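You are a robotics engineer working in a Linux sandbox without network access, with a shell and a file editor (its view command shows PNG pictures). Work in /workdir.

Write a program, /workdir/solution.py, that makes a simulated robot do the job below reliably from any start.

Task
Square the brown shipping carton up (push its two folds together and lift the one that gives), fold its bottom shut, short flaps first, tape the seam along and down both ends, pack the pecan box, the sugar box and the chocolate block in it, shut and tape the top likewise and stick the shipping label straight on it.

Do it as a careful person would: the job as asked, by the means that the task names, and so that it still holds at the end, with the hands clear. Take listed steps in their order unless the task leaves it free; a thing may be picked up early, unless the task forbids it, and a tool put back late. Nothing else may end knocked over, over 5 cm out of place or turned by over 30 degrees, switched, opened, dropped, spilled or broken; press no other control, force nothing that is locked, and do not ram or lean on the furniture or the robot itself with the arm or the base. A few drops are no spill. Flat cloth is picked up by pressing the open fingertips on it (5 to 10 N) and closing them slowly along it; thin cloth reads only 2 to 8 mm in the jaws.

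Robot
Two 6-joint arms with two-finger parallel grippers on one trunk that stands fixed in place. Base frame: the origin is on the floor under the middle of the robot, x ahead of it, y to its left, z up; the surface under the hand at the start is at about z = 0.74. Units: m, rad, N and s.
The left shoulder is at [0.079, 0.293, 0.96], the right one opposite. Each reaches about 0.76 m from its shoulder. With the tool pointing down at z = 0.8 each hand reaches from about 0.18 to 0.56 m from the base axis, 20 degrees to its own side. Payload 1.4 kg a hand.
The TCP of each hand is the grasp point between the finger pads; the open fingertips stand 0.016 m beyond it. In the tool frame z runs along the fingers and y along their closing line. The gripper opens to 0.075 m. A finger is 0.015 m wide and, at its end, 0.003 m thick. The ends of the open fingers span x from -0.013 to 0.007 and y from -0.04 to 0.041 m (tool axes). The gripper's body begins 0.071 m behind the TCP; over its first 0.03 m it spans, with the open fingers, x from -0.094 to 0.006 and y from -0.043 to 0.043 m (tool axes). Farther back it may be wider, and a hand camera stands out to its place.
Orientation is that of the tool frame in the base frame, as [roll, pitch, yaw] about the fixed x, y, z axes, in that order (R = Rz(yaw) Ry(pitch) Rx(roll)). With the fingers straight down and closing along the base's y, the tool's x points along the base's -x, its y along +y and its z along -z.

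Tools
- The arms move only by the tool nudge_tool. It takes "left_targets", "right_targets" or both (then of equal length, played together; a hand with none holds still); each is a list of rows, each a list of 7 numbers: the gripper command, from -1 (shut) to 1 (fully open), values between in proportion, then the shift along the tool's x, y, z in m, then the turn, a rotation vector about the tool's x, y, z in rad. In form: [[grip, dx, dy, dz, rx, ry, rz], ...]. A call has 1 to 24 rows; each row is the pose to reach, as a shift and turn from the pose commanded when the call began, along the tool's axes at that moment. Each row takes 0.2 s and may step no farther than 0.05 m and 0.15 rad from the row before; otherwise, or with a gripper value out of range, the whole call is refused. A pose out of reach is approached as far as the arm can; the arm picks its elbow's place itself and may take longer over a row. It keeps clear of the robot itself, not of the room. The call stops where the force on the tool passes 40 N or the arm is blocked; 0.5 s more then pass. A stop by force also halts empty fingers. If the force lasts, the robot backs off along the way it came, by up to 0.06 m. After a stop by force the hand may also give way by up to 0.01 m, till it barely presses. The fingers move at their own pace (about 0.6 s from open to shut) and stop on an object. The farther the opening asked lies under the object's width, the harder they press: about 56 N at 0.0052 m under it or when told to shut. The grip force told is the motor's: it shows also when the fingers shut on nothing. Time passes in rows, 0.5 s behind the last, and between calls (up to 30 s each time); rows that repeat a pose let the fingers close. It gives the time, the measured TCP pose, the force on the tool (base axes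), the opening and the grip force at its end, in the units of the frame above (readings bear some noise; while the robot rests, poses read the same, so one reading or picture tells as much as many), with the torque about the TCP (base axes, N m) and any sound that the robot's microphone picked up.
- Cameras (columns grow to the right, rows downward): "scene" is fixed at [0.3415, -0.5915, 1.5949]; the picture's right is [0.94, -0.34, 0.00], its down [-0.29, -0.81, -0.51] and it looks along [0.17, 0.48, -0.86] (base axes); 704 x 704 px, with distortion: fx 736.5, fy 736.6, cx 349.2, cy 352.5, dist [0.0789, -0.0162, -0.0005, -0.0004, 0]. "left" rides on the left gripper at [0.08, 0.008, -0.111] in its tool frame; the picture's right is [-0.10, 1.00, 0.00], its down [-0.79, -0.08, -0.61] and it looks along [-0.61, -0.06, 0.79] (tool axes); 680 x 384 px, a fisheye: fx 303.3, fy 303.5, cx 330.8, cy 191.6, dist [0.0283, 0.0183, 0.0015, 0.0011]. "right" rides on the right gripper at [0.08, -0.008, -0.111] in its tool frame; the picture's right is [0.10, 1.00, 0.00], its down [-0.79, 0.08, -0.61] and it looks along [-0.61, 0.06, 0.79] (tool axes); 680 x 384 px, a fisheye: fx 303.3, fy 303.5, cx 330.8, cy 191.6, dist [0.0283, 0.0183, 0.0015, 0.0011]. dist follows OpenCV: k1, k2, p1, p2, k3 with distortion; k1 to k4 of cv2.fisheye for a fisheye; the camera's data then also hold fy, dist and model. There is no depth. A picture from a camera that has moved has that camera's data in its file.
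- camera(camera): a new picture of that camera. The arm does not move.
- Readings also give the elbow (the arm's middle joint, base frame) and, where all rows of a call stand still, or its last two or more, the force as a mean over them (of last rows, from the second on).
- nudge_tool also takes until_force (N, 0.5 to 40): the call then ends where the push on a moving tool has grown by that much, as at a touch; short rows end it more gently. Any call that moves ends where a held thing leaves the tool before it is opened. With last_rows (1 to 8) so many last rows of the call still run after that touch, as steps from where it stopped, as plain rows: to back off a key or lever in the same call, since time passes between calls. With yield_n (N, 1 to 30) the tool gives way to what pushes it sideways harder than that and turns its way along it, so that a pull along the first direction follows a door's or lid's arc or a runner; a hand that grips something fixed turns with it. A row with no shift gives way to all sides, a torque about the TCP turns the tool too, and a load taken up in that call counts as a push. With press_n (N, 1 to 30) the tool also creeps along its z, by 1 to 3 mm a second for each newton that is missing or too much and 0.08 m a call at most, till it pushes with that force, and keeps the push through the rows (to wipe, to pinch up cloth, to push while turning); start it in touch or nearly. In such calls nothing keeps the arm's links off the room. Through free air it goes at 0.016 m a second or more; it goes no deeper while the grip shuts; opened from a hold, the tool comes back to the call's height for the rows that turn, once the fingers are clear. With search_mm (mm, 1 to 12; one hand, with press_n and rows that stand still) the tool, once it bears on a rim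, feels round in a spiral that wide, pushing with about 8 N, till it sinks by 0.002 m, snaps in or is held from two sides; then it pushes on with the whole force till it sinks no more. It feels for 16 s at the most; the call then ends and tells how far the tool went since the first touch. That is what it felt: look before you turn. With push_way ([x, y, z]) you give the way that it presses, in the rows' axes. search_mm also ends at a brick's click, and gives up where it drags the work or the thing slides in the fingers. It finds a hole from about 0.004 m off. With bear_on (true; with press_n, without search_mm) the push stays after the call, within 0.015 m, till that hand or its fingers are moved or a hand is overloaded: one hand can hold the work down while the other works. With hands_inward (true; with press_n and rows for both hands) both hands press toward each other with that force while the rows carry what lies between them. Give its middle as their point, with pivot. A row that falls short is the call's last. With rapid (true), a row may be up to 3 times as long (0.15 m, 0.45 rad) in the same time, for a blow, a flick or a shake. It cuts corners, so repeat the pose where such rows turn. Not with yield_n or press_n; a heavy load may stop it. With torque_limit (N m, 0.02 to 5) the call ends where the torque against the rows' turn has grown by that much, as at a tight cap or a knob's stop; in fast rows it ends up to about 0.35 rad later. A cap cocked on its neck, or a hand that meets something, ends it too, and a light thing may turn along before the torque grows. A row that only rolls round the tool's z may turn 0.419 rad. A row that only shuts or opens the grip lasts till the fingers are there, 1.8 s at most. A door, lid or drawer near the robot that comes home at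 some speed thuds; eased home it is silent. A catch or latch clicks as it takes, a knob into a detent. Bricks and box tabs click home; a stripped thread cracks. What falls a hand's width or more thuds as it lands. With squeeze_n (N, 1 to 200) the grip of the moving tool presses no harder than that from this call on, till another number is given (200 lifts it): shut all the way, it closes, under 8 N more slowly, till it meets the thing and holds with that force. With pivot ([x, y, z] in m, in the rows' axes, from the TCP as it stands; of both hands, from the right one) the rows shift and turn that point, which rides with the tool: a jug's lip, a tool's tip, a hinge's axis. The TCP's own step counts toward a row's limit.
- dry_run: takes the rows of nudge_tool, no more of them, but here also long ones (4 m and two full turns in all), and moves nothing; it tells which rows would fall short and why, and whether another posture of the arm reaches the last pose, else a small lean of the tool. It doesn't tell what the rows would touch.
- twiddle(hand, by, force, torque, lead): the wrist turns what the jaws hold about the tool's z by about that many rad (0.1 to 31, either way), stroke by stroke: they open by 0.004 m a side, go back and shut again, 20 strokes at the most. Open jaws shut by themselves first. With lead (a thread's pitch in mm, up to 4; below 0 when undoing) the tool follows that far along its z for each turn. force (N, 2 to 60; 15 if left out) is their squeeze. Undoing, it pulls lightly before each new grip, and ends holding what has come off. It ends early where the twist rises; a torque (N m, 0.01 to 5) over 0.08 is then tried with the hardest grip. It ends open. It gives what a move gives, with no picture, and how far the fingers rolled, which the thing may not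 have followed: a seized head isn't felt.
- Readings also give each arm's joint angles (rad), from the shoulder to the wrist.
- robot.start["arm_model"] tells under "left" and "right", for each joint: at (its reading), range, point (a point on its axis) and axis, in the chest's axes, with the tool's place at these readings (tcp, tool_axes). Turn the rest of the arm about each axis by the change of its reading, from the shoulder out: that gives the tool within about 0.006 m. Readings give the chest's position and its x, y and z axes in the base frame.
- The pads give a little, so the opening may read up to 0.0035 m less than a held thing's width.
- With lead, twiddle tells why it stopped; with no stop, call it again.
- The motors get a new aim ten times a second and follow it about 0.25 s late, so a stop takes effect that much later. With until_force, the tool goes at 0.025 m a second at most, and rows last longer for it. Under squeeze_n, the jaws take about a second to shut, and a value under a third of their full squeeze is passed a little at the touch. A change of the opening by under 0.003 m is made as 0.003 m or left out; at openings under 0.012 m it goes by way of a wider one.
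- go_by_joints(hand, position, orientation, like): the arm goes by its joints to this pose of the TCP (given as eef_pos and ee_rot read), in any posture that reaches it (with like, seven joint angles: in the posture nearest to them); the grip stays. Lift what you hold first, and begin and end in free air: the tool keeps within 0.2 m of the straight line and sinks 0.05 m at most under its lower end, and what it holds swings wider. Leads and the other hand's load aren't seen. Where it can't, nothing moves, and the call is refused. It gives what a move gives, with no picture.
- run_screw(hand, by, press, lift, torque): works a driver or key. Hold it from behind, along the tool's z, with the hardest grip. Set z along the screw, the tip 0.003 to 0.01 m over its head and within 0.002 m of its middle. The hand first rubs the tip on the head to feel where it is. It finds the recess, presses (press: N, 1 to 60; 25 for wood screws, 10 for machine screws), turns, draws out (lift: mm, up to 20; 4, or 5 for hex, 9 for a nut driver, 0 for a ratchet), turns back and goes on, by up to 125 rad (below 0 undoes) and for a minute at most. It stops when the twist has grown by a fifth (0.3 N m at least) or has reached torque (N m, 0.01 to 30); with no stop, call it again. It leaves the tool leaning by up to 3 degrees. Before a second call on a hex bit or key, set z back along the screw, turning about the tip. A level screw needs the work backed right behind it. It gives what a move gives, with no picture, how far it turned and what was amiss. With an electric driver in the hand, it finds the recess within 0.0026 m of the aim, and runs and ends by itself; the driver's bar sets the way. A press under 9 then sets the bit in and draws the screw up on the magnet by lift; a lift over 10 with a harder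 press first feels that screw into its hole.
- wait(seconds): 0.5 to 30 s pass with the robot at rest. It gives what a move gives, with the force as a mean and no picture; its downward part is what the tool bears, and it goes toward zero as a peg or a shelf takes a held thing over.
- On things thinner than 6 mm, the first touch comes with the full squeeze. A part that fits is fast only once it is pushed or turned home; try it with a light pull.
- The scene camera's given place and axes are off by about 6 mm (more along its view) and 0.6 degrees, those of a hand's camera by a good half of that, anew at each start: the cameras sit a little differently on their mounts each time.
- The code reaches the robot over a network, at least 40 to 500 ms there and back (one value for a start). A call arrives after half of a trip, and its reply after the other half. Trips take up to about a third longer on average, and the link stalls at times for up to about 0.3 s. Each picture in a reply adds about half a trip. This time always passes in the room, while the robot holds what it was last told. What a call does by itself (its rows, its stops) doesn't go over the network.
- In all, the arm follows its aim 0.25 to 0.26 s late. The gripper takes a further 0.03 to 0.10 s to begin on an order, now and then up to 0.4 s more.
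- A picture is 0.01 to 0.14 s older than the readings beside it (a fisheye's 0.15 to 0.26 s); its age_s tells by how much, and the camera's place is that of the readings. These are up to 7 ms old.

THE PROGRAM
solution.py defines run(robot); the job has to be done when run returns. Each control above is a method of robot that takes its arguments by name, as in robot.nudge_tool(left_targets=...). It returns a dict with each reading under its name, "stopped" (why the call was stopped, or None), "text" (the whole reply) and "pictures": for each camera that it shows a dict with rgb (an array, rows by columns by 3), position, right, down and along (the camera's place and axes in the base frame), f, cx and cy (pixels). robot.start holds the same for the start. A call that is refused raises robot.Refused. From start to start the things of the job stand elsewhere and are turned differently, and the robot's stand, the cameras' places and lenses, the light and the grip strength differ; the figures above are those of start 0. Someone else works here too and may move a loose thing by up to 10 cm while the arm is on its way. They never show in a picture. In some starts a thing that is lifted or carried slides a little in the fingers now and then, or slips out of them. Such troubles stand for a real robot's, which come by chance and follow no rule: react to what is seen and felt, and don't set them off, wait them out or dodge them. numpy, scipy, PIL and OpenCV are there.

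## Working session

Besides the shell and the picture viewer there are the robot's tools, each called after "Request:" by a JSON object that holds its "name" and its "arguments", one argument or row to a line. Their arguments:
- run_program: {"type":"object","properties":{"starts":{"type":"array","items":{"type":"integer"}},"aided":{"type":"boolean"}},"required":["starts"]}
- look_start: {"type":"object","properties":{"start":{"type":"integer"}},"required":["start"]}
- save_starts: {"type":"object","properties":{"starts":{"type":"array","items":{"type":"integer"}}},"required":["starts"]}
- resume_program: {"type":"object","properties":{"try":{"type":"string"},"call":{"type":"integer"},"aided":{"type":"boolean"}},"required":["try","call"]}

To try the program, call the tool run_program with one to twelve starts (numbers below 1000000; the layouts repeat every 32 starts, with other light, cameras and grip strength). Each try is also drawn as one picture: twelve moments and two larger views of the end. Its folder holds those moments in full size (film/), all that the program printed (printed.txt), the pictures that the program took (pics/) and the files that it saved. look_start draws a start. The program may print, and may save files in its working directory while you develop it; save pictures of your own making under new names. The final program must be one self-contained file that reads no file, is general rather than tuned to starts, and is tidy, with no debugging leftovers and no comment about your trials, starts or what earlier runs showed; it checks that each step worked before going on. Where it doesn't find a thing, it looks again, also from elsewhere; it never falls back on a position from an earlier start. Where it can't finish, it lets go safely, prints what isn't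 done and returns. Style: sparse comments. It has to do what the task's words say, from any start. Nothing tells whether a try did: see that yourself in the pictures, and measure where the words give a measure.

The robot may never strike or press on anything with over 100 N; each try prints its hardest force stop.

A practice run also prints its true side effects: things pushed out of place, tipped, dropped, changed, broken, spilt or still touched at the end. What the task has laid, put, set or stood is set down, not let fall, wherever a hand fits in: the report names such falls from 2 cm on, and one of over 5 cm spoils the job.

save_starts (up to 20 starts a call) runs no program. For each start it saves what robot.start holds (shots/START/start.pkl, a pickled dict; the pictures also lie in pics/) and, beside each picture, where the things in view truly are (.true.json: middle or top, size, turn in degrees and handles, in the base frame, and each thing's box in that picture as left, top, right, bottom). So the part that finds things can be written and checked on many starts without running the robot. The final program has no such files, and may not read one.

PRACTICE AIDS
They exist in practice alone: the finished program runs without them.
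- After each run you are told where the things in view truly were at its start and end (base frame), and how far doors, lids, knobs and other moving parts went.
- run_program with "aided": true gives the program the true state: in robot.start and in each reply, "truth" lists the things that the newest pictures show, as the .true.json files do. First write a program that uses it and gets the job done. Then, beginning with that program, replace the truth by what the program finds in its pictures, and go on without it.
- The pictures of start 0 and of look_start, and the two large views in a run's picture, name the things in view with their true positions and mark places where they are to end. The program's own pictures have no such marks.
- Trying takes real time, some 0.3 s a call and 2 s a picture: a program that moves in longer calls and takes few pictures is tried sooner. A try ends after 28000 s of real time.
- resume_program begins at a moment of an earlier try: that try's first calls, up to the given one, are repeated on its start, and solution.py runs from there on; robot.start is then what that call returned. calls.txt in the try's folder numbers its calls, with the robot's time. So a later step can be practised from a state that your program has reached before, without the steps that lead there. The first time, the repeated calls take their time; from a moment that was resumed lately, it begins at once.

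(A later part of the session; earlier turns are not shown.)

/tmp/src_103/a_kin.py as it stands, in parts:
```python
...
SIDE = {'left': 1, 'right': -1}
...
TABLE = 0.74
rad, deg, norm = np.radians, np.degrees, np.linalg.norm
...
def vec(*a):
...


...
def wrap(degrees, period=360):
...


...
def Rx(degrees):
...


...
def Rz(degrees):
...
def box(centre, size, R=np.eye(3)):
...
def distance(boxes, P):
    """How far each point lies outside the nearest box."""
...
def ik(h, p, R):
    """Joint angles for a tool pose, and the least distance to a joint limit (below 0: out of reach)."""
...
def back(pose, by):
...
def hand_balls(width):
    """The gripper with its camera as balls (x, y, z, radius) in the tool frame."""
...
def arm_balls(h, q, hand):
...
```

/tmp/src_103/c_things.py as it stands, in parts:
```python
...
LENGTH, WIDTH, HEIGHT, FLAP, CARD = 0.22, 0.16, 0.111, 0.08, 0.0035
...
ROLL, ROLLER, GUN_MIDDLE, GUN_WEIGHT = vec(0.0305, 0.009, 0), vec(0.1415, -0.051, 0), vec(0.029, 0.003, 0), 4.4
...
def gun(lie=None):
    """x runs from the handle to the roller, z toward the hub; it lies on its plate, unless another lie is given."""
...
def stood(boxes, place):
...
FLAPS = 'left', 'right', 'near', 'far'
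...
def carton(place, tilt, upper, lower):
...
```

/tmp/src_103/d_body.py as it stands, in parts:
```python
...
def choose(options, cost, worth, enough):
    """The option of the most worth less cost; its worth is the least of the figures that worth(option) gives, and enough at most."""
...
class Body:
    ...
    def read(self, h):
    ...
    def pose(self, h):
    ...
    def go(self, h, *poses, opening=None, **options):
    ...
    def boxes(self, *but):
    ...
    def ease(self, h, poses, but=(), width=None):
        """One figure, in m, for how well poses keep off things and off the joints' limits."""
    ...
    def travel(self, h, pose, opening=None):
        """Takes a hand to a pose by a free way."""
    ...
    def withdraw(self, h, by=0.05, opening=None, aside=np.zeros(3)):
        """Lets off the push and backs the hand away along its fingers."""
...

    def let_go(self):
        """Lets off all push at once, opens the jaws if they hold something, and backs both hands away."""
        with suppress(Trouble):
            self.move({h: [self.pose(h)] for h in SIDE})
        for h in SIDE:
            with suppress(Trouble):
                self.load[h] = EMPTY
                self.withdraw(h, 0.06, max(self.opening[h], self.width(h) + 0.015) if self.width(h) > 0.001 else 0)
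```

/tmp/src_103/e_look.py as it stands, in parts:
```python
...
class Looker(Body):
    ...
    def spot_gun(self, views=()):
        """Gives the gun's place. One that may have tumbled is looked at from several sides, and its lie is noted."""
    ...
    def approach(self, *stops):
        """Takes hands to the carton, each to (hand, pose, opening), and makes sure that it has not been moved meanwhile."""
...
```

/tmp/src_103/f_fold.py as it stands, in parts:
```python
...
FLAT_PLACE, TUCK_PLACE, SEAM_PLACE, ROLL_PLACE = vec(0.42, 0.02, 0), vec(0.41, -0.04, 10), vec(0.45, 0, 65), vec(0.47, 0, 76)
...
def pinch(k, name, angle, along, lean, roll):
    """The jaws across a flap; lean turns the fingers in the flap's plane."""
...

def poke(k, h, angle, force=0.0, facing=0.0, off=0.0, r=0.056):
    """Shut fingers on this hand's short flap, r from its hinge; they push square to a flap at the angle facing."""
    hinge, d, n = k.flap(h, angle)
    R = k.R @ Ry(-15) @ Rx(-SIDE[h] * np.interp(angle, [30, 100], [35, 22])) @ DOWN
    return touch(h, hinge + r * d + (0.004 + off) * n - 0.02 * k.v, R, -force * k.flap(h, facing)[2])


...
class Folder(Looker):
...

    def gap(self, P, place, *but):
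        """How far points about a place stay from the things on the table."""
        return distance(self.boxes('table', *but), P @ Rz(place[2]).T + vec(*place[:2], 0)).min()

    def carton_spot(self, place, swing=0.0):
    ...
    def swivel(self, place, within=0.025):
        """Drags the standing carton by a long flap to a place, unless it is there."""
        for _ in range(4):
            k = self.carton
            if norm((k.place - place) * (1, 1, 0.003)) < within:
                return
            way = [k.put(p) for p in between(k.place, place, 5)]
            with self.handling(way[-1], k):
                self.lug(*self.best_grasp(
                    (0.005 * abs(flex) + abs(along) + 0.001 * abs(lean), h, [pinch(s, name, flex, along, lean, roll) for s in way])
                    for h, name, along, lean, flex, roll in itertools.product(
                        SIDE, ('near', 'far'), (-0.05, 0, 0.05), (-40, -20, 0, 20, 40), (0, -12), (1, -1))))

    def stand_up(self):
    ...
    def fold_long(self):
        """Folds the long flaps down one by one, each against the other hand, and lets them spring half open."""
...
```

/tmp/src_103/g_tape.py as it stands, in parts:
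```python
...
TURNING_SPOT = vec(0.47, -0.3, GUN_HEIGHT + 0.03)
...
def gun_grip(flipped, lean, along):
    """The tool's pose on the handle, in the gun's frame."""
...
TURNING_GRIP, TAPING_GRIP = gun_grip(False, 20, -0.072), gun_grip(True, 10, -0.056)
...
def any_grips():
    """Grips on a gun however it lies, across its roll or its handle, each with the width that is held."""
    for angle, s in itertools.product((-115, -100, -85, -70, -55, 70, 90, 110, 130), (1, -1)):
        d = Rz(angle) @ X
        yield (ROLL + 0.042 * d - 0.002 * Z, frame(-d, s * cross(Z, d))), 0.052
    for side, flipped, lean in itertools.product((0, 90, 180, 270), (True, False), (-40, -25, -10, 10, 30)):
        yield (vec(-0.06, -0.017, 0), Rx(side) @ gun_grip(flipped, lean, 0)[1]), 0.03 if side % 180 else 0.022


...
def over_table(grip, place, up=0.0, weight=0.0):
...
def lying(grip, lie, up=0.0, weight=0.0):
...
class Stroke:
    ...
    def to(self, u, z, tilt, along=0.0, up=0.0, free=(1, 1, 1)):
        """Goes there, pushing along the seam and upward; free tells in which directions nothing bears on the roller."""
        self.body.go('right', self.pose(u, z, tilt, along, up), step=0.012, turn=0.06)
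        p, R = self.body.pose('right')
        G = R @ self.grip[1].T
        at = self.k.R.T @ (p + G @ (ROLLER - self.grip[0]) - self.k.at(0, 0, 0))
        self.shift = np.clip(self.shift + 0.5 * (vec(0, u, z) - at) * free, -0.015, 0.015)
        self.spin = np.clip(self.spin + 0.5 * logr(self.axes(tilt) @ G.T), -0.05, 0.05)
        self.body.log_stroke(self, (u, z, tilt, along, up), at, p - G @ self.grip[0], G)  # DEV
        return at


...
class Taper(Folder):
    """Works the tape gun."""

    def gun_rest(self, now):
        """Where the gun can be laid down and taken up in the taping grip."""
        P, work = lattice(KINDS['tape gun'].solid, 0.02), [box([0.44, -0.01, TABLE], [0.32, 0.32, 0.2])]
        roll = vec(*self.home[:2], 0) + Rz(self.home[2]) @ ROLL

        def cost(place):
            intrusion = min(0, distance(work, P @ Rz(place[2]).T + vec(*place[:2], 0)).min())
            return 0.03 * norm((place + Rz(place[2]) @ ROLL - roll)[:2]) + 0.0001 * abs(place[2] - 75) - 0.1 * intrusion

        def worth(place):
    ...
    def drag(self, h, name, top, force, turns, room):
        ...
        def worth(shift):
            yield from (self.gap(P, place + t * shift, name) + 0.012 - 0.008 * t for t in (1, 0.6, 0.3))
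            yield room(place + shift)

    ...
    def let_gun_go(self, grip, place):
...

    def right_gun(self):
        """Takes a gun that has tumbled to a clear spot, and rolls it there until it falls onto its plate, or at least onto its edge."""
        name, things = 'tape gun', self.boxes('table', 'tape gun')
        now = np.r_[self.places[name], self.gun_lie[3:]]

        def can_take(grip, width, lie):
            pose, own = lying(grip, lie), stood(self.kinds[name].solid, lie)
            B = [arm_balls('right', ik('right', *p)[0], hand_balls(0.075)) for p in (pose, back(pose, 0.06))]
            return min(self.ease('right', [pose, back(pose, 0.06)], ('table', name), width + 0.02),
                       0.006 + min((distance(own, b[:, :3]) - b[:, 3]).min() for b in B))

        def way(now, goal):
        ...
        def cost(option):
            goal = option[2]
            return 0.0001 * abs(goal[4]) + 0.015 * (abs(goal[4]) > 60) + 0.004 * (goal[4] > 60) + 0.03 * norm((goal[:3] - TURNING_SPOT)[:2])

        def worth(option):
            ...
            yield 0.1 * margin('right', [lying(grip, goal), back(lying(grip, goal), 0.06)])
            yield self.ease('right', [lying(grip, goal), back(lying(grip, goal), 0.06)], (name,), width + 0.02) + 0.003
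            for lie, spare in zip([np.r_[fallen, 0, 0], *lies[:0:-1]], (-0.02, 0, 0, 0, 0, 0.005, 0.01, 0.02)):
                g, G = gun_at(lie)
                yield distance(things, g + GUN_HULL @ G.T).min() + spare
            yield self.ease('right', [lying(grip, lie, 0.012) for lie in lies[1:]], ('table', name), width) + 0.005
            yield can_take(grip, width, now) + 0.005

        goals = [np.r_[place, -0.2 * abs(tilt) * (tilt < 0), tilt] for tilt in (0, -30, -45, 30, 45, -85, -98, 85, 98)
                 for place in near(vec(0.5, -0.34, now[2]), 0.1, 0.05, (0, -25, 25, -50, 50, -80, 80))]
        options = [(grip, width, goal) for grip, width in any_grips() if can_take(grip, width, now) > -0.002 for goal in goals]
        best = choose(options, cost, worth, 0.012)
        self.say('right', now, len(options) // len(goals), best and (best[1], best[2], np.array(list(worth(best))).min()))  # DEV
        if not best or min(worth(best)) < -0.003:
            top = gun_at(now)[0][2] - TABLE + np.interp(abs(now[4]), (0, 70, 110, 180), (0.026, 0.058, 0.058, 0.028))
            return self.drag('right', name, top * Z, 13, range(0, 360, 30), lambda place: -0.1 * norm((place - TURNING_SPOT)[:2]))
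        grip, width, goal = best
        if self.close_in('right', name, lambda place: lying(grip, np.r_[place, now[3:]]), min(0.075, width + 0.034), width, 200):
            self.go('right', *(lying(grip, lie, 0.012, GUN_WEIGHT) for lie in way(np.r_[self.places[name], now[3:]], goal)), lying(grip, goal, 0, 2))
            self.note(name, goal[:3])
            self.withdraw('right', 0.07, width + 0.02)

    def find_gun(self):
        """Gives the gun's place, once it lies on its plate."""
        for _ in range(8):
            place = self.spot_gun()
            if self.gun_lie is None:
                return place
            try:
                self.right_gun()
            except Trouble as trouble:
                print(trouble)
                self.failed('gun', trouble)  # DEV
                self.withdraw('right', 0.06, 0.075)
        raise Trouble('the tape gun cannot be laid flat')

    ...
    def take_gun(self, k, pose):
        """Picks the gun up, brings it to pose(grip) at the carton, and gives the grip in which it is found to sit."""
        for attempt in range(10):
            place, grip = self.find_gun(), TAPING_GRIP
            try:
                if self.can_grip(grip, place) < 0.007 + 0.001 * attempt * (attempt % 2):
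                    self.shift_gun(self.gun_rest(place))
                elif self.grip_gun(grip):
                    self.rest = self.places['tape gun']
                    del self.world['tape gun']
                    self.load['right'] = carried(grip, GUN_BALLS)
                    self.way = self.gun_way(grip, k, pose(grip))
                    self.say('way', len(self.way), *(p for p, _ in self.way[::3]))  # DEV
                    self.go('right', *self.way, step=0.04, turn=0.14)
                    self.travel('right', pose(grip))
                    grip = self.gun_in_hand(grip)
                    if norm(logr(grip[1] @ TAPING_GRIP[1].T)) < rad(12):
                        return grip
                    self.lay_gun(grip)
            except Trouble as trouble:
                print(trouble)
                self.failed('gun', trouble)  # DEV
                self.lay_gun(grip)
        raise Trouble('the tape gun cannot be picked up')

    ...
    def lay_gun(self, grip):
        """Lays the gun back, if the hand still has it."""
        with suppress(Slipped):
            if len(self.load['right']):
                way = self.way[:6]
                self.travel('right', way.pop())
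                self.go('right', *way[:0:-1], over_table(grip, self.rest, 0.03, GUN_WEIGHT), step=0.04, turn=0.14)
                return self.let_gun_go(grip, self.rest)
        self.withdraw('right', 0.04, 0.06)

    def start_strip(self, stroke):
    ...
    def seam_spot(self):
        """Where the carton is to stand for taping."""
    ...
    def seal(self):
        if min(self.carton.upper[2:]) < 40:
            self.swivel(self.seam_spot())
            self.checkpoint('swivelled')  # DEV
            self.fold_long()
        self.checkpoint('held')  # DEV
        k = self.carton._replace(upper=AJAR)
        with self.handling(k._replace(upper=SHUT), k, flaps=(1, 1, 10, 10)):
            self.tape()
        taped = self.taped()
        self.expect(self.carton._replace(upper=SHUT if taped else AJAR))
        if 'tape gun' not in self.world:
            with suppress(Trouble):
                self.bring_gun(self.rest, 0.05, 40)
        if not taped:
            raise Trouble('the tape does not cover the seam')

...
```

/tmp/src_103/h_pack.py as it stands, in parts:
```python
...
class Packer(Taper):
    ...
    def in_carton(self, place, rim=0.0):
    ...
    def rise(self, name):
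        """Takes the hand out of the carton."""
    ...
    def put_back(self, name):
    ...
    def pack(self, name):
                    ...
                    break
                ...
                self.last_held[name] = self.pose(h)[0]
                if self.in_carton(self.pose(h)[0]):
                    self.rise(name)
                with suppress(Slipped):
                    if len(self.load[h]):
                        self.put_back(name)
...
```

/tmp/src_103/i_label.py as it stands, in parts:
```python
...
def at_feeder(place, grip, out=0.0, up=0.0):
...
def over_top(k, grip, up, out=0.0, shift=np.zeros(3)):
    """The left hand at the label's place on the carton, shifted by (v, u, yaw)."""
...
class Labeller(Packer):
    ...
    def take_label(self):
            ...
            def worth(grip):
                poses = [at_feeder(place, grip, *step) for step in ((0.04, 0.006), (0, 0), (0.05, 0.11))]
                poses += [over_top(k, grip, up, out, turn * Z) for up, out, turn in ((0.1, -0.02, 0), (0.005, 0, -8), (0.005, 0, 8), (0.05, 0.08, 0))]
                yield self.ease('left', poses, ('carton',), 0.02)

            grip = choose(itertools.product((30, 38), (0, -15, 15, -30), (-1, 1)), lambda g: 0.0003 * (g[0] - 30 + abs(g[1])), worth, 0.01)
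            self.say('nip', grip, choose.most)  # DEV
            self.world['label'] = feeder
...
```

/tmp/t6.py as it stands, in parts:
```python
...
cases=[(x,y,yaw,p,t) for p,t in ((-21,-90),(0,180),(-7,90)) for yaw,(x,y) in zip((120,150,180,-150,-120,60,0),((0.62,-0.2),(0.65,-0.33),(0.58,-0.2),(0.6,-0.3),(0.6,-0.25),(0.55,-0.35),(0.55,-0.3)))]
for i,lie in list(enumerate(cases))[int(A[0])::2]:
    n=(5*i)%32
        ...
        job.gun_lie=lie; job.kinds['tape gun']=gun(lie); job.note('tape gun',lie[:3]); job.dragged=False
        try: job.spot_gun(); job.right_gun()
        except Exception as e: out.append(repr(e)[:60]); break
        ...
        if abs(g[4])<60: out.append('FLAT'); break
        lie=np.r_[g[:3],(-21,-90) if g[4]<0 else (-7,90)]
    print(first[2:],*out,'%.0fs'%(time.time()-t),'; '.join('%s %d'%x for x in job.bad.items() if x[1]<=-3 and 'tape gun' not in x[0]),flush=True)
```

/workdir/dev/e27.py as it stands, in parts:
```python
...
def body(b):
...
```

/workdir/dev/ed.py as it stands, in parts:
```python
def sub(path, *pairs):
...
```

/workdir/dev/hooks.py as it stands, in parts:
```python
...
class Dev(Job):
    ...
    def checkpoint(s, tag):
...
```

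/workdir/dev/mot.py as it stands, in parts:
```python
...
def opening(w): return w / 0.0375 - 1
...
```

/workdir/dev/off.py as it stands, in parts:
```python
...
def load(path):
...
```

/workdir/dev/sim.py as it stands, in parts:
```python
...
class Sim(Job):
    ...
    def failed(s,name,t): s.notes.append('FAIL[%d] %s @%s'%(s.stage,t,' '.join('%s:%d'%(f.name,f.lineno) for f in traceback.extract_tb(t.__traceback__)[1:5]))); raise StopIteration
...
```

```bash
cd /workdir; grep -n '' runs/103_start83/printed.txt | sed -n '/#316 stroke/,/#383 drag/p' | cut -d: -f2- | grep -v 'saw k' | cut -c1-170 | head -50; grep -n '' runs/103_start83/printed.txt | sed -n '/CK 4held/,/#291 stroke/p' | cut -d: -f2- | grep -v -E 'saw k|stroke' | cut -c1-170 | head -30
```

```text
#316 stroke [ 0.126 -0.048 40.    -5.    -0.6  ] e (1 -10 3) F [ 0.3 -4.4 -1.2] rip
#317 stroke [ 0.122 -0.048 45.    -4.    -0.5  ] e (2 -6 -6) F [-1.2 -2.7  0.4] 
#318 stroke [ 0.122 -0.048 50.    -4.    -0.5  ] e (2 -5 -5) F [-2.3 -2.1  1.4] snap
#319 stroke [ 0.146 -0.048 50.     0.     0.   ] e (4 -4 4) F [-1.5  0.9  1.1] 
#320 stroke [ 0.166 -0.04  50.     0.     0.   ] e (3 -3 3) F [-1.6  1.   0.8] 
#321 stroke [ 0.166  0.05  50.     0.     0.   ] e (2 -2 -2) F [-1.7  1.2  1. ] 
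STOP l(452 90 925) f[ 0  0 23] r(520 -171 1224) f[-1  0 -4] : 3
stopped in row 14 (right hand): the arm was blocked; the commanded pose is now the measured one
#323 handling:1127 seal:2020 tape:1978 lay_gun:1899 travel:898 go:842 move:2413 move:839
#332 off right 30
#333 off right 31 !
#334 off right 2 !
#337 taped [10 10 10 11 11 11 12 14 15 22 21 10 10 10 11 12 11 13 14 14 22 22]
#340 lie [   0.559   -0.458 -171.385   -4.109 -179.736] 23.474
#343 lie [   0.558   -0.461 -169.212   -2.643  177.99 ] 43.882
#346 lie [   0.558   -0.461 -169.746   -3.386  176.686] 68.555
#346 right [   0.558   -0.461 -169.746   -3.386  176.686] 1 (0.052, array([   0.45 ,   -0.34 , -169.746,   -0.   ,   45.   ]), np.float64(0.008220959113548785))
#348 off right 21
#349 off right 21 !
#350 off right 21 !
#355 gripped tape gun 0.0000 l(322 218 1054) F[-3 -1  6] f[0 0 0] r(539 -442 771) F[ 1 -2 -2] f[-2  1  3]
#361 lie [   0.577   -0.482 -153.668   -1.165  177.584] 28.001
#364 lie [   0.579   -0.487 -156.411   -3.457  178.   ] 59.826
#367 lie [   0.577   -0.49  -153.508   -2.141  178.798] 94.213
#367 right [   0.577   -0.49  -153.508   -2.141  178.798] 2 (0.03, array([   0.4  ,   -0.39 , -178.508,   -0.   ,   45.   ]), np.float64(-0.0010996370480401176))
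#369 off right 86
#370 off right 86 !
#371 off right 86 !
the right hand does not get to its place
#371 find_gun:1817 right_gun:1805 close_in:1693 travel:899 arrive:915
#377 lie [   0.59    -0.433 -145.109   -1.98  -178.843] 35.538
#380 lie [   0.591   -0.434 -146.12    -1.901  177.413] 70.739
#383 lie [   0.591   -0.433 -146.999   -2.514 -179.591] 99.264
#383 right [   0.591   -0.433 -146.999   -2.514 -179.591] 1 (0.052, array([   0.5  ,   -0.29 , -146.999,   -0.   ,   85.   ]), np.float64(-0.06164882044895601))
#383 drag tape gun [-0.076  0.117  0.   ] 0.019 0.026
CK 4held call 188 time 345 real 842
#191 lie [ 0.552 -0.452 -0.522 -0.08   0.951] 51.8
#191 saw tape gu (523 -464 -1) e 0.78 1.5
#191 shift [ 0.523 -0.464 -0.62 ] [ 0.498 -0.415 75.   ] [True, False, False, False] 0.094 9
#194 saw tape gu (522 -458 0) e 0.78 1.2
#198 gripped tape gun 0.0218 l(330 205 1061) F[0 1 1] f[1 0 0] r(455 -474 756) F[ 0  0 -1] f[-1  0  2]
#206 lie [ 0.494 -0.387 76.584 -3.395 -3.277] 31.401
#206 saw tape gu (496 -419 74) e 0.89 1.3
#208 saw tape gu (497 -415 74) e 0.95 0.9
#212 gripped tape gun 0.0218 l(330 205 1062) F[0 0 1] f[0 0 0] r(501 -470 758) F[ 0  0 -2] f[ 1 -1  1]
#212 way 10 [ 0.504 -0.465  0.818] [ 0.519 -0.368  0.835] [ 0.535 -0.305  0.913] [ 0.57  -0.18   1.202]
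#215 off right 38
#217 in hand [ 0.002 -0.001  0.003 -3.467] 0.657 0.28
#223 spanned l(421 26 930) F[  1  -1 -15] f[-1  1 15] r(607 -51 1154) F[1 1 4] f[-1  0 -4]
#225 sighted [ 0.002 -0.001  0.009] [-0.004] 0.969 0.6
STOP l(425 22 928) f[ 1  2 16] r(601 -57 1036) f[ 0  0 -4] : 1
STOP l(426 22 928) f[ 1  0 15] r(582 -458 821) f[-8  5  0] : 1
row 4 (row 4: the arm can't take that pose from this posture; short by 0.01 m and 0.0 rad)
#233 handling:1127 seal:2020 tape:1978 lay_gun:1901 let_gun_go:1742 withdraw:924 go:842 move:2413 move:839
STOP l(439 15 947) f[ 1 -1  4] r(588 -456 818) f[ 2 -1 -1] : 2 stopped in row 4 (right hand): the arm was blocked (hand on something outside); the commanded pose is now t
#245 taped [ 0  0  0  0  0  0  0  0  0 -3 -3  0  0  0  0  0  0  1  0  0 -4 -3]
shut and tape the bottom: the tape does not cover the seam
#245 work:2346 seal:2027
CK 4held call 252 time 444 real 1068
#253 off right 15
#256 lie [ 0.557 -0.378 74.745 -1.395 -0.364] 37.26
#256 saw tape gu (558 -406 74) e 0.91 1.4
#256 shift [ 0.558 -0.406 74.432] [ 0.498 -0.415 75.   ] [False, False, False, True] -0.057 9
#256 drag tape gun [-0.021  0.021  0.   ] 0.021 0.034
#258 off right 11
```

```bash
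cd /workdir; grep -n '' runs/103_start83/printed.txt | sed -n '/#212 gripped/,/#291 stroke/p' | cut -d: -f2- | grep -v -E 'saw k' | cut -c1-330 | head -70; sed -n '210,236p;318,336p' runs/103_start83/calls.txt | tr '\n' ';'; grep -h -B1 -A2 'blocked' runs/10[0-3]_*/printed.txt | grep -v -E '^--|FAIL' | grep -A1 blocked | grep '^#' | grep -o -E '(lay_gun|take_gun|tape|pack|label)[a-z_]*:[0-9]+ [a-z_]*' | sort | uniq -c
```

```text
#212 gripped tape gun 0.0218 l(330 205 1062) F[0 0 1] f[0 0 0] r(501 -470 758) F[ 0  0 -2] f[ 1 -1  1]
#212 way 10 [ 0.504 -0.465  0.818] [ 0.519 -0.368  0.835] [ 0.535 -0.305  0.913] [ 0.57  -0.18   1.202]
#215 off right 38
#217 in hand [ 0.002 -0.001  0.003 -3.467] 0.657 0.28
#223 spanned l(421 26 930) F[  1  -1 -15] f[-1  1 15] r(607 -51 1154) F[1 1 4] f[-1  0 -4]
#224 stroke [-0.15  0.02 85.    0.    0.  ] e (2 0 5) F [-0.3 -0.  -1.5] 
#225 sighted [ 0.002 -0.001  0.009] [-0.004] 0.969 0.6
STOP l(425 22 928) f[ 1  2 16] r(601 -57 1036) f[ 0  0 -4] : 1
STOP l(426 22 928) f[ 1  0 15] r(582 -458 821) f[-8  5  0] : 1
row 4 (row 4: the arm can't take that pose from this posture; short by 0.01 m and 0.0 rad)
#233 handling:1127 seal:2020 tape:1978 lay_gun:1901 let_gun_go:1742 withdraw:924 go:842 move:2413 move:839
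STOP l(439 15 947) f[ 1 -1  4] r(588 -456 818) f[ 2 -1 -1] : 2 stopped in row 4 (right hand): the arm was blocked (hand on something outside); the commanded pose is now the measured one
#245 taped [ 0  0  0  0  0  0  0  0  0 -3 -3  0  0  0  0  0  0  1  0  0 -4 -3]
shut and tape the bottom: the tape does not cover the seam
#245 work:2346 seal:2027
CK 4held call 252 time 444 real 1068
#253 off right 15
#256 lie [ 0.557 -0.378 74.745 -1.395 -0.364] 37.26
#256 saw tape gu (558 -406 74) e 0.91 1.4
#256 shift [ 0.558 -0.406 74.432] [ 0.498 -0.415 75.   ] [False, False, False, True] -0.057 9
#256 drag tape gun [-0.021  0.021  0.   ] 0.021 0.034
#258 off right 11
#260 saw tape gu (564 -401 74) e 0.85 1.2
#262 off right 11
#265 lie [ 0.54  -0.353 77.578 -5.828 -6.597] 37.04
#265 saw tape gu (539 -386 74) e 0.93 1.2
#267 off right 16
#268 off right 17 !
#269 off right 1 !
#270 saw tape gu (543 -383 74) e 0.96 1.0
#274 gripped tape gun 0.0218 l(328 221 1053) F[0 0 0] f[0 0 0] r(545 -439 756) F[ 0  0 -1] f[0 0 0]
#274 way 10 [ 0.551 -0.433  0.82 ] [ 0.52  -0.369  0.835] [ 0.532 -0.306  0.913] [ 0.548 -0.182  1.202]
#277 off right 39
#279 in hand [ 0.001 -0.001  0.003 -5.615] 0.583 0.288
#285 spanned l(410 32 929) F[  0   0 -14] f[ 0  1 16] r(592 -54 1152) F[0 0 4] f[ 1  0 -4]
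#286 stroke [-0.15  0.02 85.    0.    0.  ] e (1 -2 6) F [ 0.2  0.1 -1. ] 
#287 sighted [-0.014  0.005  0.01 ] [-0.015] 0.964 0.429
#288 stroke [-0.146 -0.046 85.     0.     0.   ] e (0 -1 -3) F [-0.   0.2  0.3] 
#289 stroke [-0.14  -0.046 85.     0.     0.   ] e (-1 -1 -4) F [-0.   0.3  0.9] 
#290 stroke [-0.126 -0.046 85.     2.     0.3  ] e (1 -6 2) F [ 0.2  2.5 -0.1] 
#291 stroke [-0.126 -0.046 85.     6.     0.3  ] e (2 0 4) F [ 0.9  6.  -1.4] rip
210 378.1 s nudge_tool;211 379.5 s nudge_tool;212 380.8 s nudge_tool;213 384.4 s nudge_tool;214 388.1 s nudge_tool;215 389.6 s nudge_tool;216 390.7 s wait;217 390.9 s camera;218 392.4 s nudge_tool;219 395.1 s nudge_tool;220 395.2 s camera;221 395.5 s camera;222 395.7 s camera;223 400.5 s nudge_tool;224 401.3 s nudge_tool;225 401.5 s camera;226 404.3 s nudge_tool;227 406.4 s nudge_tool;228 410.0 s nudge_tool;229 413.6 s nudge_tool;230 415.7 s nudge_tool;231 417.0 s nudge_tool;232 418.0 s nudge_tool;233 419.5 s nudge_tool;234 420.9 s nudge_tool;235 421.8 s nudge_tool;236 422.6 s nudge_tool;318 545.5 s nudge_tool;319 547.2 s nudge_tool;320 548.2 s nudge_tool;321 550.5 s nudge_tool;322 554.5 s nudge_tool;323 556.6 s nudge_tool;324 558.5 s nudge_tool;325 559.6 s nudge_tool;326 560.4 s nudge_tool;327 561.9 s nudge_tool;328 562.7 s nudge_tool;329 563.8 s nudge_tool;330 565.3 s nudge_tool;331 567.6 s nudge_tool;332 570.1 s nudge_tool;333 571.2 s wait;334 572.1 s go_by_joints;335 572.3 s camera;336 572.5 s camera;      1 tape:1812 cut_strip
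      1 tape:1978 lay_gun
```

```bash
cd /workdir; cat > /tmp/e1.py <<'E'
exec(open('/workdir/dev/ed.py').read())
sub('src/i_label.py',
('''                poses = [at_feeder(place, grip, *step) for step in ((0.04, 0.006), (0, 0), (0.05, 0.11))]
                poses += [over_top(k, grip, up, out, turn * Z) for up, out, turn in ((0.1, -0.02, 0), (0.005, 0, -8), (0.005, 0, 8), (0.05, 0.08, 0))]
                yield self.ease('left', poses, ('carton',), 0.02)

            grip = choose(itertools.product((30, 38), (0, -15, 15, -30), (-1, 1)), lambda g: 0.0003 * (g[0] - 30 + abs(g[1])), worth, 0.01)
''','''                yield self.ease('left', [at_feeder(place, grip, *step) for step in ((0.04, 0.006), (0, 0), (0.05, 0.11))], (), 0.02)
                steps = (0.1, -0.02, 0), (0.005, 0, -8), (0.005, 0, 8), (0.05, 0.08, 0)
                yield self.ease('left', [over_top(k, grip, up, out, turn * Z) for up, out, turn in steps], ('carton',), 0.02)

            grip = choose(itertools.product((30, 38, 46), (0, -15, 15, -30, 30), (-1, 1)), lambda g: 0.0003 * (g[0] - 30 + abs(g[1])), worth, 0.01)
'''))
sub('src/f_fold.py',
('''    def gap(self, P, place, *but):
        """How far points about a place stay from the things on the table."""
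        return distance(self.boxes('table', *but), P @ Rz(place[2]).T + vec(*place[:2], 0)).min()
''','''    def things(self, *but):
        """What stands on the table, with the carton taken as solid."""
        k = 'carton' not in but and self.carton
        return self.boxes('table', *but) + ([box(k.c, [WIDTH, LENGTH, HEIGHT + 2 * FLAP], k.R)] if k else [])

    def gap(self, P, place, *but):
        """How far points about a place stay from the things on the table."""
        return distance(self.things(*but), P @ Rz(place[2]).T + vec(*place[:2], 0)).min()
'''),
('''def poke(k, h,''','''def flap_holds(k):
    """Ways to pinch a long flap, as (name, angle, along, lean): from above, or from the near end if it is folded in."""
    for name, angle in zip(FLAPS[2:], k.upper[2:]):
        if angle < 40:
            yield from itertools.product([name], (0, -12), (-0.05, 0, 0.05), (-40, -20, 0, 20, 40))
        else:
            yield from itertools.product([name], [angle - 10], [0.088], (-35, -50, -65, -80))


def poke(k, h,'''),
('''                    (0.005 * abs(flex) + abs(along) + 0.001 * abs(lean), h, [pinch(s, name, flex, along, lean, roll) for s in way])
                    for h, name, along, lean, flex, roll in itertools.product(
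                        SIDE, ('near', 'far'), (-0.05, 0, 0.05), (-40, -20, 0, 20, 40), (0, -12), (1, -1))))
''','''                    (0.005 * abs(angle) + abs(along) + 0.001 * abs(lean), h, [pinch(s, name, angle, along, lean, roll) for s in way])
                    for h, (name, angle, along, lean), roll in itertools.product(SIDE, flap_holds(k), (1, -1))))
'''))
sub('src/d_body.py',
('''    def let_go(self):''','''    def set_down(self, h, action):
        """Keeps at an action until the hand's load is down: a stop on the way is no reason to let it fall."""
        for _ in range(6):
            if len(self.load[h]):
                try:
                    action()
                except Trouble as trouble:
                    print(trouble)
                    self.failed('set down', trouble)  # DEV

    def let_go(self):'''))
sub('src/h_pack.py',
('''                with suppress(Slipped):
                    if len(self.load[h]):
                        self.put_back(name)
''','''                self.set_down(h, partial(self.put_back, name))
'''),
('''                if self.in_carton(self.pose(h)[0]):
                    self.rise(name)
''','''                if self.in_carton(self.pose(h)[0]):
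                    with suppress(Trouble):
                        self.rise(name)
'''))
sub('src/g_tape.py',
('''    for side, flipped, lean in itertools.product((0, 90, 180, 270), (True, False), (-40, -25, -10, 10, 30)):
        yield (vec(-0.06, -0.017, 0), Rx(side) @ gun_grip(flipped, lean, 0)[1]), 0.03 if side % 180 else 0.022
''','''    sides = (0, 0.022), (90, 0.03), (54, 0.035), (-54, 0.035)
    for (side, width), over, flipped, lean in itertools.product(sides, (0, 180), (True, False), (-40, -25, -10, 10, 30)):
        yield (vec(-0.066, -0.017, 0), Rx(side + over) @ gun_grip(flipped, lean, 0)[1]), width
'''),
('''        self.body.go('right', self.pose(u, z, tilt, along, up), step=0.012, turn=0.06)
''','''        go = partial(self.body.go, 'right', self.pose(u, z, tilt, along, up), step=0.012, turn=0.06)
        try:
            go()
        except Trouble as trouble:
            if 'blocked' not in str(trouble):
                raise
            go()
'''),
('''            yield from (self.gap(P, place + t * shift, name) + 0.012 - 0.008 * t for t in (1, 0.6, 0.3))
''','''            for t in (1, 0.6, 0.3):
                gap = self.gap(P, place + t * shift, name) + 0.012 - 0.008 * t
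                yield min(gap, 3 * gap)
'''),
('''    def right_gun(self):''','''    def right_gun(self, used):'''),
('''        name, things = 'tape gun', self.boxes('table', 'tape gun')
''','''        name, things = 'tape gun', self.things('tape gun')
'''),
('''            return min(self.ease('right', [pose, back(pose, 0.06)], ('table', name), width + 0.02),
''','''            return min(self.ease('right', [pose, back(pose, 0.06)], (name,), width + 0.034),
'''),
('''            goal = option[2]
            return 0.0001 * abs(goal[4]) + 0.015 * (abs(goal[4]) > 60) + 0.004 * (goal[4] > 60) + 0.03 * norm((goal[:3] - TURNING_SPOT)[:2])
''','''            _, width, goal = option
            doubt = 0.003 * used.count(width) + 0.006 * (width == 0.035) + 0.015 * (abs(goal[4]) > 60)
            return doubt + 0.0001 * abs(goal[4]) + 0.03 * norm((goal[:3] - TURNING_SPOT)[:2])
'''),
('''for tilt in (0, -30, -45, 30, 45, -85, -98, 85, 98)''','''for tilt in (0, -30, 30, -45, 45, -58, 58, -85, 85)'''),
('''        grip, width, goal = best
''','''        grip, width, goal = best
        used.append(width)
'''),
('''        for _ in range(8):
            place = self.spot_gun()
''','''        used = []
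        for _ in range(8):
            place = self.spot_gun()
'''),
('''                self.right_gun()
''','''                self.right_gun(used)
'''),
('''            place, grip = self.find_gun(), TAPING_GRIP
''','''            place, grip = self.find_gun(), TAPING_GRIP
            if attempt > 1:
                self.approach()
'''),
('''        with suppress(Slipped):
            if len(self.load['right']):
                way = self.way[:6]
                self.travel('right', way.pop())
                self.go('right', *way[:0:-1], over_table(grip, self.rest, 0.03, GUN_WEIGHT), step=0.04, turn=0.14)
                return self.let_gun_go(grip, self.rest)
        self.withdraw('right', 0.04, 0.06)
''','''        def bring_back():
            way = self.way[:6]
            self.travel('right', way.pop())
            self.go('right', *way[:0:-1], over_table(grip, self.rest, 0.03, GUN_WEIGHT), step=0.04, turn=0.14)
            self.let_gun_go(grip, self.rest)

        self.set_down('right', bring_back)
        if not 0.05 < self.opening['right'] or 'tape gun' not in self.world:
            self.withdraw('right', 0.04, 0.06)
'''),
('''            self.swivel(self.seam_spot())
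            self.checkpoint('swivelled')  # DEV
            self.fold_long()
''','''            self.seam_place = self.seam_spot()
            self.swivel(self.seam_place)
            self.checkpoint('swivelled')  # DEV
            self.fold_long()
        elif max(self.carton.upper[2:]) < 70:
            self.swivel(self.seam_place, 0.055)
'''),
('''    """Works the tape gun."""
''','''    """Works the tape gun."""
    seam_place = SEAM_PLACE
'''))
E
python3 /tmp/e1.py; sed -i 's/job.right_gun()/job.right_gun([])/' /tmp/t6.py; cat dev/lib.py | head -20; export OMP_NUM_THREADS=1 OPENBLAS_NUM_THREADS=1; (timeout 280 python3 /tmp/t6.py 0 > /tmp/o0 2>&1 & timeout 280 python3 /tmp/t6.py 1 > /tmp/o1 2>&1; wait); cat /tmp/o0 /tmp/o1 | sort
```

```text
import glob,pickle,json,time,sys
from PIL import Image
for f in sorted(glob.glob('/workdir/src/[a-x]_*.py')): exec(compile(open(f).read(),f,'exec'))
np.set_printoptions(precision=4, suppress=True, linewidth=200)
def rpy(r): return Rotation.from_euler('xyz', r).as_matrix()
def dataset(start,run='064'):
    data,st,T=pickle.load(open(f'/workdir/runs/{run}_start{start}/data.pkl','rb')); rig=Rig()
    return [View(c,p,{h:(vec(*r[h+'_eef_pos']),rpy(r[h+'_ee_rot'])) for h in SIDE},{h:hand_balls(r[h+'_width']) for h in SIDE},rig) for c,p,r in data],rig,T
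def flat_true(T):
    w=T['c back wall']; yaw=heading(-vec(*w['axis'])); return vec(*(vec(*w['centre'])+Rz(yaw)@vec(0,0.08,0))[:2],yaw)
def draw(view,parts,cover=(),reach=6,gamma=0.8,im=None):
    im=np.clip(255*(view.rgb/255)**gamma,0,255).astype(np.uint8).copy() if im is None else im
    for colour,boxes in parts.items():
        keep,uv,n=outline(view,boxes,edge_marks(boxes,0.008),cover)
        if not len(keep): continue
        m=find_edges(view,colour,uv,n,reach)
        for p,x in zip(uv,m): cv2.circle(im,tuple((p*4).round().astype(int).tolist()),5,(0,255,0) if abs(x)<2 else (255,0,255),-1,shift=2)
    return im
def save(ims,cols=1,w=None,path='/tmp/a.png'):
    if w: ims=[cv2.resize(i,(w,int(w*i.shape[0]/i.shape[1])),interpolation=cv2.INTER_AREA) for i in ims]
[  0.   0. 180.] drag(0.48 -0.30) drag(0.45 -0.30) drag(0.48 -0.30) drag(0.45 -0.30) drag(0.48 -0.30) 7s 
[  0. -21. -90.] w52 y-50 t-30 FLAT 1s 
[ 0. -7. 90.] w52 y80 t30 FLAT 1s 
[ 60.   0. 180.] drag(0.46 -0.30) drag(0.49 -0.30) drag(0.46 -0.30) drag(0.49 -0.30) drag(0.46 -0.30) 44s 
[ 60. -21. -90.] w52 y-20 t-30 FLAT 4s 
[-120.    0.  180.] drag(0.48 -0.32) drag(0.46 -0.29) drag(0.49 -0.31) drag(0.46 -0.29) drag(0.49 -0.31) 18s 
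[-120.   -7.   90.] drag(0.48 -0.32) w52 y-200 t30 FLAT 2s 
[-120.  -21.  -90.] w35 y-145 t-45 FLAT 1s 
[-150.    0.  180.] drag(0.46 -0.30) drag(0.49 -0.30) drag(0.46 -0.30) drag(0.49 -0.30) drag(0.46 -0.30) 19s 
[-150.   -7.   90.] drag(0.46 -0.30) w52 y-200 t30 FLAT 3s 
[-150.  -21.  -90.] drag(0.50 -0.30) w52 y-125 t-45 FLAT 3s 
[120.   0. 180.] drag(0.50 -0.27) drag(0.50 -0.30) drag(0.48 -0.27) drag(0.50 -0.30) drag(0.48 -0.27) 21s [4]drag r sugar box -3
[120.  -7.  90.] drag(0.50 -0.27) w52 y95 t30 FLAT 3s 
[120. -21. -90.] w35 y70 t-45 FLAT 2s 
[150.   0. 180.] drag(0.55 -0.33) drag(0.48 -0.33) drag(0.45 -0.35) drag(0.48 -0.33) drag(0.45 -0.35) 19s 
[150.  -7.  90.] drag(0.53 -0.26) w52 y125 t30 FLAT 2s 
[150. -21. -90.] drag(0.51 -0.33) w52 y230 t-45 FLAT 2s 
[180.   0. 180.] drag(0.46 -0.27) drag(0.49 -0.27) drag(0.46 -0.27) drag(0.49 -0.27) drag(0.46 -0.27) 19s 
[180.  -7.  90.] w52 y100 t45 FLAT 3s 
[180. -21. -90.] w52 y260 t-45 FLAT 1s 
[60. -7. 90.] w52 y140 t30 FLAT 2s 
```

```bash
cd /workdir; cat > /tmp/t8.py <<'E'
exec(open('/workdir/dev/lib.py').read())
T=[box([0.77, 0, TABLE - 0.05], [1.2, 2, 0.1])]
def clear(pose,w):
    q,m=ik('right',*pose); B=arm_balls('right',q,hand_balls(w)); d=distance(T,B[:,:3])-B[:,3]; n=len(hand_balls(w))
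    return m, d[9:51].min(), np.r_[d[:9],d[51:n]].min(), d[n:].min()
for lie in [(0.601,-0.242,140,-21,-87),(0.575,-0.545,113,-22,-82),(0.525,-0.304,168,-3.6,179),(0.45,-0.3,150,-3.6,179),(0.45,-0.3,60,-3.6,179),(0.45,-0.3,0,-3.6,179),(0.45,-0.3,-60,-3.6,179)]:
    lie=vec(*lie); print(lie); own=stood(gun(lie).solid,lie)
    for i,(grip,w) in enumerate(any_grips()):
        pose=lying(grip,lie); c=clear(pose,w+0.034); m=min(c[0],ik('right',*back(pose,0.06))[1])
        B=[arm_balls('right', ik('right', *p)[0], hand_balls(0.075)) for p in (pose, back(pose, 0.06))]
        o=min((distance(own, b[:, :3]) - b[:, 3]).min() for b in B)
        if m>0.02 and min(c[1:])>-0.03 and o>-0.012: print('  ',i,w,'down %.0f'%deg(np.arcsin(-pose[1][2,2])),'m %.2f'%m,(np.array(c[1:])*1e3).round(),'own %.0f'%(o*1e3))
E
python3 /tmp/t8.py
```

```text
[  0.601  -0.242 140.    -21.    -87.   ]
   18 0.022 down 16 m 0.34 [-12.   4.  38.] own -10
   19 0.022 down 11 m 0.34 [-21.  -7.  24.] own 21
   20 0.022 down 6 m 0.31 [-29. -18.   8.] own 23
   26 0.022 down -1 m 0.11 [-5. -5. 14.] own -5
[  0.575  -0.545 113.    -22.    -82.   ]
   18 0.022 down 20 m 0.45 [-4. 14. 52.] own -10
   19 0.022 down 16 m 0.39 [-14.   2.  38.] own 21
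   26 0.022 down 4 m 0.06 [ 0.  1. 32.] own -5
[  0.525  -0.304 168.     -3.6   179.   ]
   28 0.022 down 54 m 0.85 [  5.  47. 141.] own -10
   29 0.022 down 69 m 0.24 [  4.  80. 152.] own 21
   89 0.035 down 33 m 0.35 [-21.  28.  80.] own 2
[  0.45  -0.3  150.    -3.6  179.  ]
   28 0.022 down 54 m 1.01 [  5.  47. 141.] own -10
   29 0.022 down 69 m 1.03 [  4.  80. 152.] own 21
   30 0.022 down 84 m 0.49 [  3.  90. 151.] own 23
   89 0.035 down 33 m 0.68 [-21.  28.  80.] own 2
   90 0.035 down 35 m 0.59 [-21.  30.  78.] own 16
[  0.45  -0.3   60.    -3.6  179.  ]
   29 0.022 down 69 m 0.03 [  4.  80. 147.] own 21
   30 0.022 down 84 m 0.23 [  3.  90. 151.] own 23
   31 0.022 down 76 m 0.43 [  2.  68. 132.] own 23
   32 0.022 down 56 m 0.60 [ 1. 30. 95.] own 13
   36 0.022 down 76 m 0.78 [  3.  89. 153.] own -5
   37 0.022 down 56 m 0.53 [  4.  53. 144.] own 10
   94 0.035 down 33 m 0.55 [-22.  12.  64.] own -9
   95 0.035 down 35 m 0.30 [-21.  27.  75.] own 6
[  0.45  -0.3    0.    -3.6  179.  ]
   36 0.022 down 76 m 0.75 [  3.  89. 153.] own -5
   37 0.022 down 56 m 0.32 [  4.  53. 144.] own 10
   76 0.035 down 35 m 0.59 [-20.  32.  80.] own -9
   77 0.035 down 29 m 0.48 [-20.  25.  78.] own 12
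   95 0.035 down 35 m 0.04 [-21.  27.  38.] own 6
   96 0.035 down 34 m 0.47 [-21.  29.  60.] own 13
   97 0.035 down 28 m 0.45 [-20.  23.  73.] own 16
[  0.45  -0.3  -60.    -3.6  179.  ]
   29 0.022 down 69 m 0.10 [  4.  80. 146.] own 21
   30 0.022 down 84 m 0.27 [  3.  90. 151.] own 23
   31 0.022 down 76 m 0.44 [  2.  68. 132.] own 23
   32 0.022 down 56 m 0.59 [ 1. 30. 93.] own 13
   36 0.022 down 76 m 0.73 [  3.  89. 153.] own -5
   37 0.022 down 56 m 0.52 [  4.  53. 144.] own 10
   70 0.035 down 37 m 0.14 [-20.  33.  83.] own 12
   71 0.035 down 35 m 0.13 [-21.  17.  70.] own 16
   76 0.035 down 35 m 0.16 [-20.  32.  85.] own -9
   77 0.035 down 29 m 0.11 [-20.  25.  78.] own 12
```

```bash
cd /workdir; cat > /tmp/e2.py <<'E'
exec(open('/workdir/dev/ed.py').read())
sub('src/g_tape.py',
('''            return min(self.ease('right', [pose, back(pose, 0.06)], (name,), width + 0.034),
''','''            return min(self.ease('right', [pose, back(pose, 0.06)], ('table', name), width + 0.02), 0.01 + self.ease('right', [pose], (name,), 0),
'''))
E
python3 /tmp/e2.py; export OMP_NUM_THREADS=1 OPENBLAS_NUM_THREADS=1; (timeout 280 python3 /tmp/t6.py 0 > /tmp/o0 2>&1 & timeout 280 python3 /tmp/t6.py 1 > /tmp/o1 2>&1; wait); cat /tmp/o0 /tmp/o1 | sort
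```

```text
[  0.   0. 180.] w35 y0 t58 FLAT 5s 
[  0. -21. -90.] w52 y-50 t-30 FLAT 1s 
[ 0. -7. 90.] w30 y80 t30 FLAT 1s 
[ 60.   0. 180.] w35 y-20 t-45 FLAT 13s 
[ 60. -21. -90.] w52 y-20 t-30 FLAT 4s 
[-120.    0.  180.] drag(0.48 -0.32) w35 y-200 t58 FLAT 7s 
[-120.   -7.   90.] drag(0.48 -0.32) w52 y-200 t30 FLAT 3s 
[-120.  -21.  -90.] w35 y-145 t-45 FLAT 1s 
[-150.    0.  180.] drag(0.46 -0.30) w35 y-200 t45 FLAT 6s 
[-150.   -7.   90.] drag(0.46 -0.30) w52 y-200 t30 FLAT 3s 
[-150.  -21.  -90.] drag(0.50 -0.30) w52 y-125 t-45 FLAT 3s 
[120.   0. 180.] w35 y170 t-45 FLAT 5s 
[120.  -7.  90.] w35 y95 t58 FLAT 2s 
[120. -21. -90.] w35 y70 t-45 FLAT 2s 
[150.   0. 180.] drag(0.55 -0.33) w35 y175 t-58 FLAT 5s 
[150.  -7.  90.] drag(0.53 -0.26) w52 y125 t30 FLAT 2s 
[150. -21. -90.] drag(0.51 -0.33) w52 y230 t-45 FLAT 2s 
[180.   0. 180.] drag(0.46 -0.27) drag(0.49 -0.27) drag(0.46 -0.27) drag(0.49 -0.27) drag(0.46 -0.27) 26s 
[180.  -7.  90.] w52 y100 t45 FLAT 3s 
[180. -21. -90.] w52 y260 t-45 FLAT 1s 
[60. -7. 90.] w52 y140 t30 FLAT 2s 
```

```bash
cd /workdir; cat > /tmp/e2.py <<'E'
exec(open('/workdir/dev/ed.py').read())
sub('src/g_tape.py',
('''0.01 + self.ease('right', [pose], (name,), 0),''','''0.018 + self.ease('right', [pose], (name,), 0),'''),
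('''            doubt = 0.003 * used.count(width) + 0.006 * (width == 0.035) + 0.015 * (abs(goal[4]) > 60)
            return doubt + 0.0001 * abs(goal[4]) + 0.03 * norm((goal[:3] - TURNING_SPOT)[:2])
''','''            doubt = 0.003 * used.count(width) + 0.006 * (width == 0.035) + 0.015 * (abs(goal[4]) > 60)
            rest = abs(goal[4]) if goal[4] < 180 else 100 + abs(wrap(goal[2] - 110, 180))
            return doubt + 0.0001 * rest + 0.03 * norm((goal[:3] - TURNING_SPOT)[:2])
'''),
('''for tilt in (0, -30, 30, -45, 45, -58, 58, -85, 85)''','''for tilt in (0, -30, 30, -45, 45, -58, 58, -85, 85, 180)'''),
('''        best = choose(options, cost, worth, 0.012)
''','''        best = choose(options, cost, lambda option: (min(figure, 8 * figure + 0.01) for figure in worth(option)), 0.012)
'''))
E
python3 /tmp/e2.py; python3 - <<'E'
s=open('/tmp/t6.py').read()
s=s.replace("for i,lie in list(enumerate(cases))","cases+=[(0.601,-0.242,140,-21,-87),(0.575,-0.545,113,-22,-82),(0.525,-0.304,168,-3.6,179),(0.558,-0.461,-170,-3,177),(0.522,-0.172,-168,-22,-90),(0.6,-0.171,143,-21,-82),(0.565,-0.207,-160,-2,-90)]\nfor i,lie in list(enumerate(cases))")
s=s.replace("(-21,-90) if g[4]<0 else (-7,90)]","(-21,-90) if g[4]<0 else (-7,90) if g[4]<170 else (-3,179)]").replace("print(first[2:]","print(first[[4,2,0,1]]")
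open('/tmp/t6.py','w').write(s)
E
export OMP_NUM_THREADS=1 OPENBLAS_NUM_THREADS=1; (timeout 280 python3 /tmp/t6.py 0 > /tmp/o0 2>&1 & timeout 280 python3 /tmp/t6.py 1 > /tmp/o1 2>&1; wait); cat /tmp/o0 /tmp/o1 | tr -s ' ' | sort
```

```text
[ -90. -120. 0.6 -0.25] w35 y-145 t-45 FLAT 1s 
[ -90. -150. 0.6 -0.3] drag(0.50 -0.30) w52 y-125 t-45 FLAT 3s 
[ -90. -160. 0.565 -0.207] w52 y-135 t-30 FLAT 1s 
[ -90. -168. 0.522 -0.172] w52 y-118 t-30 FLAT 4s 
[ 177. -170. 0.558 -0.461] w35 y-220 t45 FLAT 2s 
[ 180. -120. 0.6 -0.25] drag(0.48 -0.32) w35 y-200 t58 FLAT 7s 
[ 180. -150. 0.6 -0.3] drag(0.46 -0.30) w35 y-200 t45 FLAT 6s 
[ 90. -120. 0.6 -0.25] drag(0.48 -0.32) w52 y-200 t30 FLAT 3s 
[ 90. -150. 0.6 -0.3] drag(0.46 -0.30) w52 y-200 t30 FLAT 3s 
[ 90. 120. 0.62 -0.2 ] w35 y95 t58 FLAT 2s 
[ 90. 150. 0.65 -0.33] drag(0.53 -0.26) w52 y125 t30 FLAT 2s 
[ 90. 180. 0.58 -0.2 ] w52 y100 t45 FLAT 3s 
[-82. 113. 0.575 -0.545] w22 y138 t0 FLAT 1s 
[-82. 143. 0.6 -0.171] w22 y143 t0 FLAT 1s 
[-87. 140. 0.601 -0.242] w22 y140 t0 FLAT 5s 
[-90. 0. 0.55 -0.3 ] w52 y-50 t-30 FLAT 1s 
[-90. 120. 0.62 -0.2 ] w35 y70 t-45 FLAT 2s 
[-90. 150. 0.65 -0.33] drag(0.51 -0.33) w22 y150 t0 FLAT 3s 
[-90. 180. 0.58 -0.2 ] w52 y260 t-45 FLAT 1s 
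[-90. 60. 0.55 -0.35] w52 y-20 t-30 FLAT 4s 
[179. 168. 0.525 -0.304] w35 y168 t-58 FLAT 3s 
[180. 0. 0.55 -0.3 ] w35 y0 t58 FLAT 5s 
[180. 120. 0.62 -0.2 ] w35 y170 t-45 FLAT 11s 
[180. 150. 0.65 -0.33] w52 y150 t-85 w52 y200 t-30 FLAT 17s 
[180. 180. 0.58 -0.2 ] drag(0.46 -0.27) w22 y100 t180 w22 y100 t180 w22 y100 t180 w22 y100 t180 26s 
[180. 60. 0.55 -0.35] w35 y-20 t-45 FLAT 14s 
[90. 0. 0.55 -0.3 ] w30 y80 t30 FLAT 1s 
[90. 60. 0.55 -0.35] w52 y140 t30 FLAT 2s 
```

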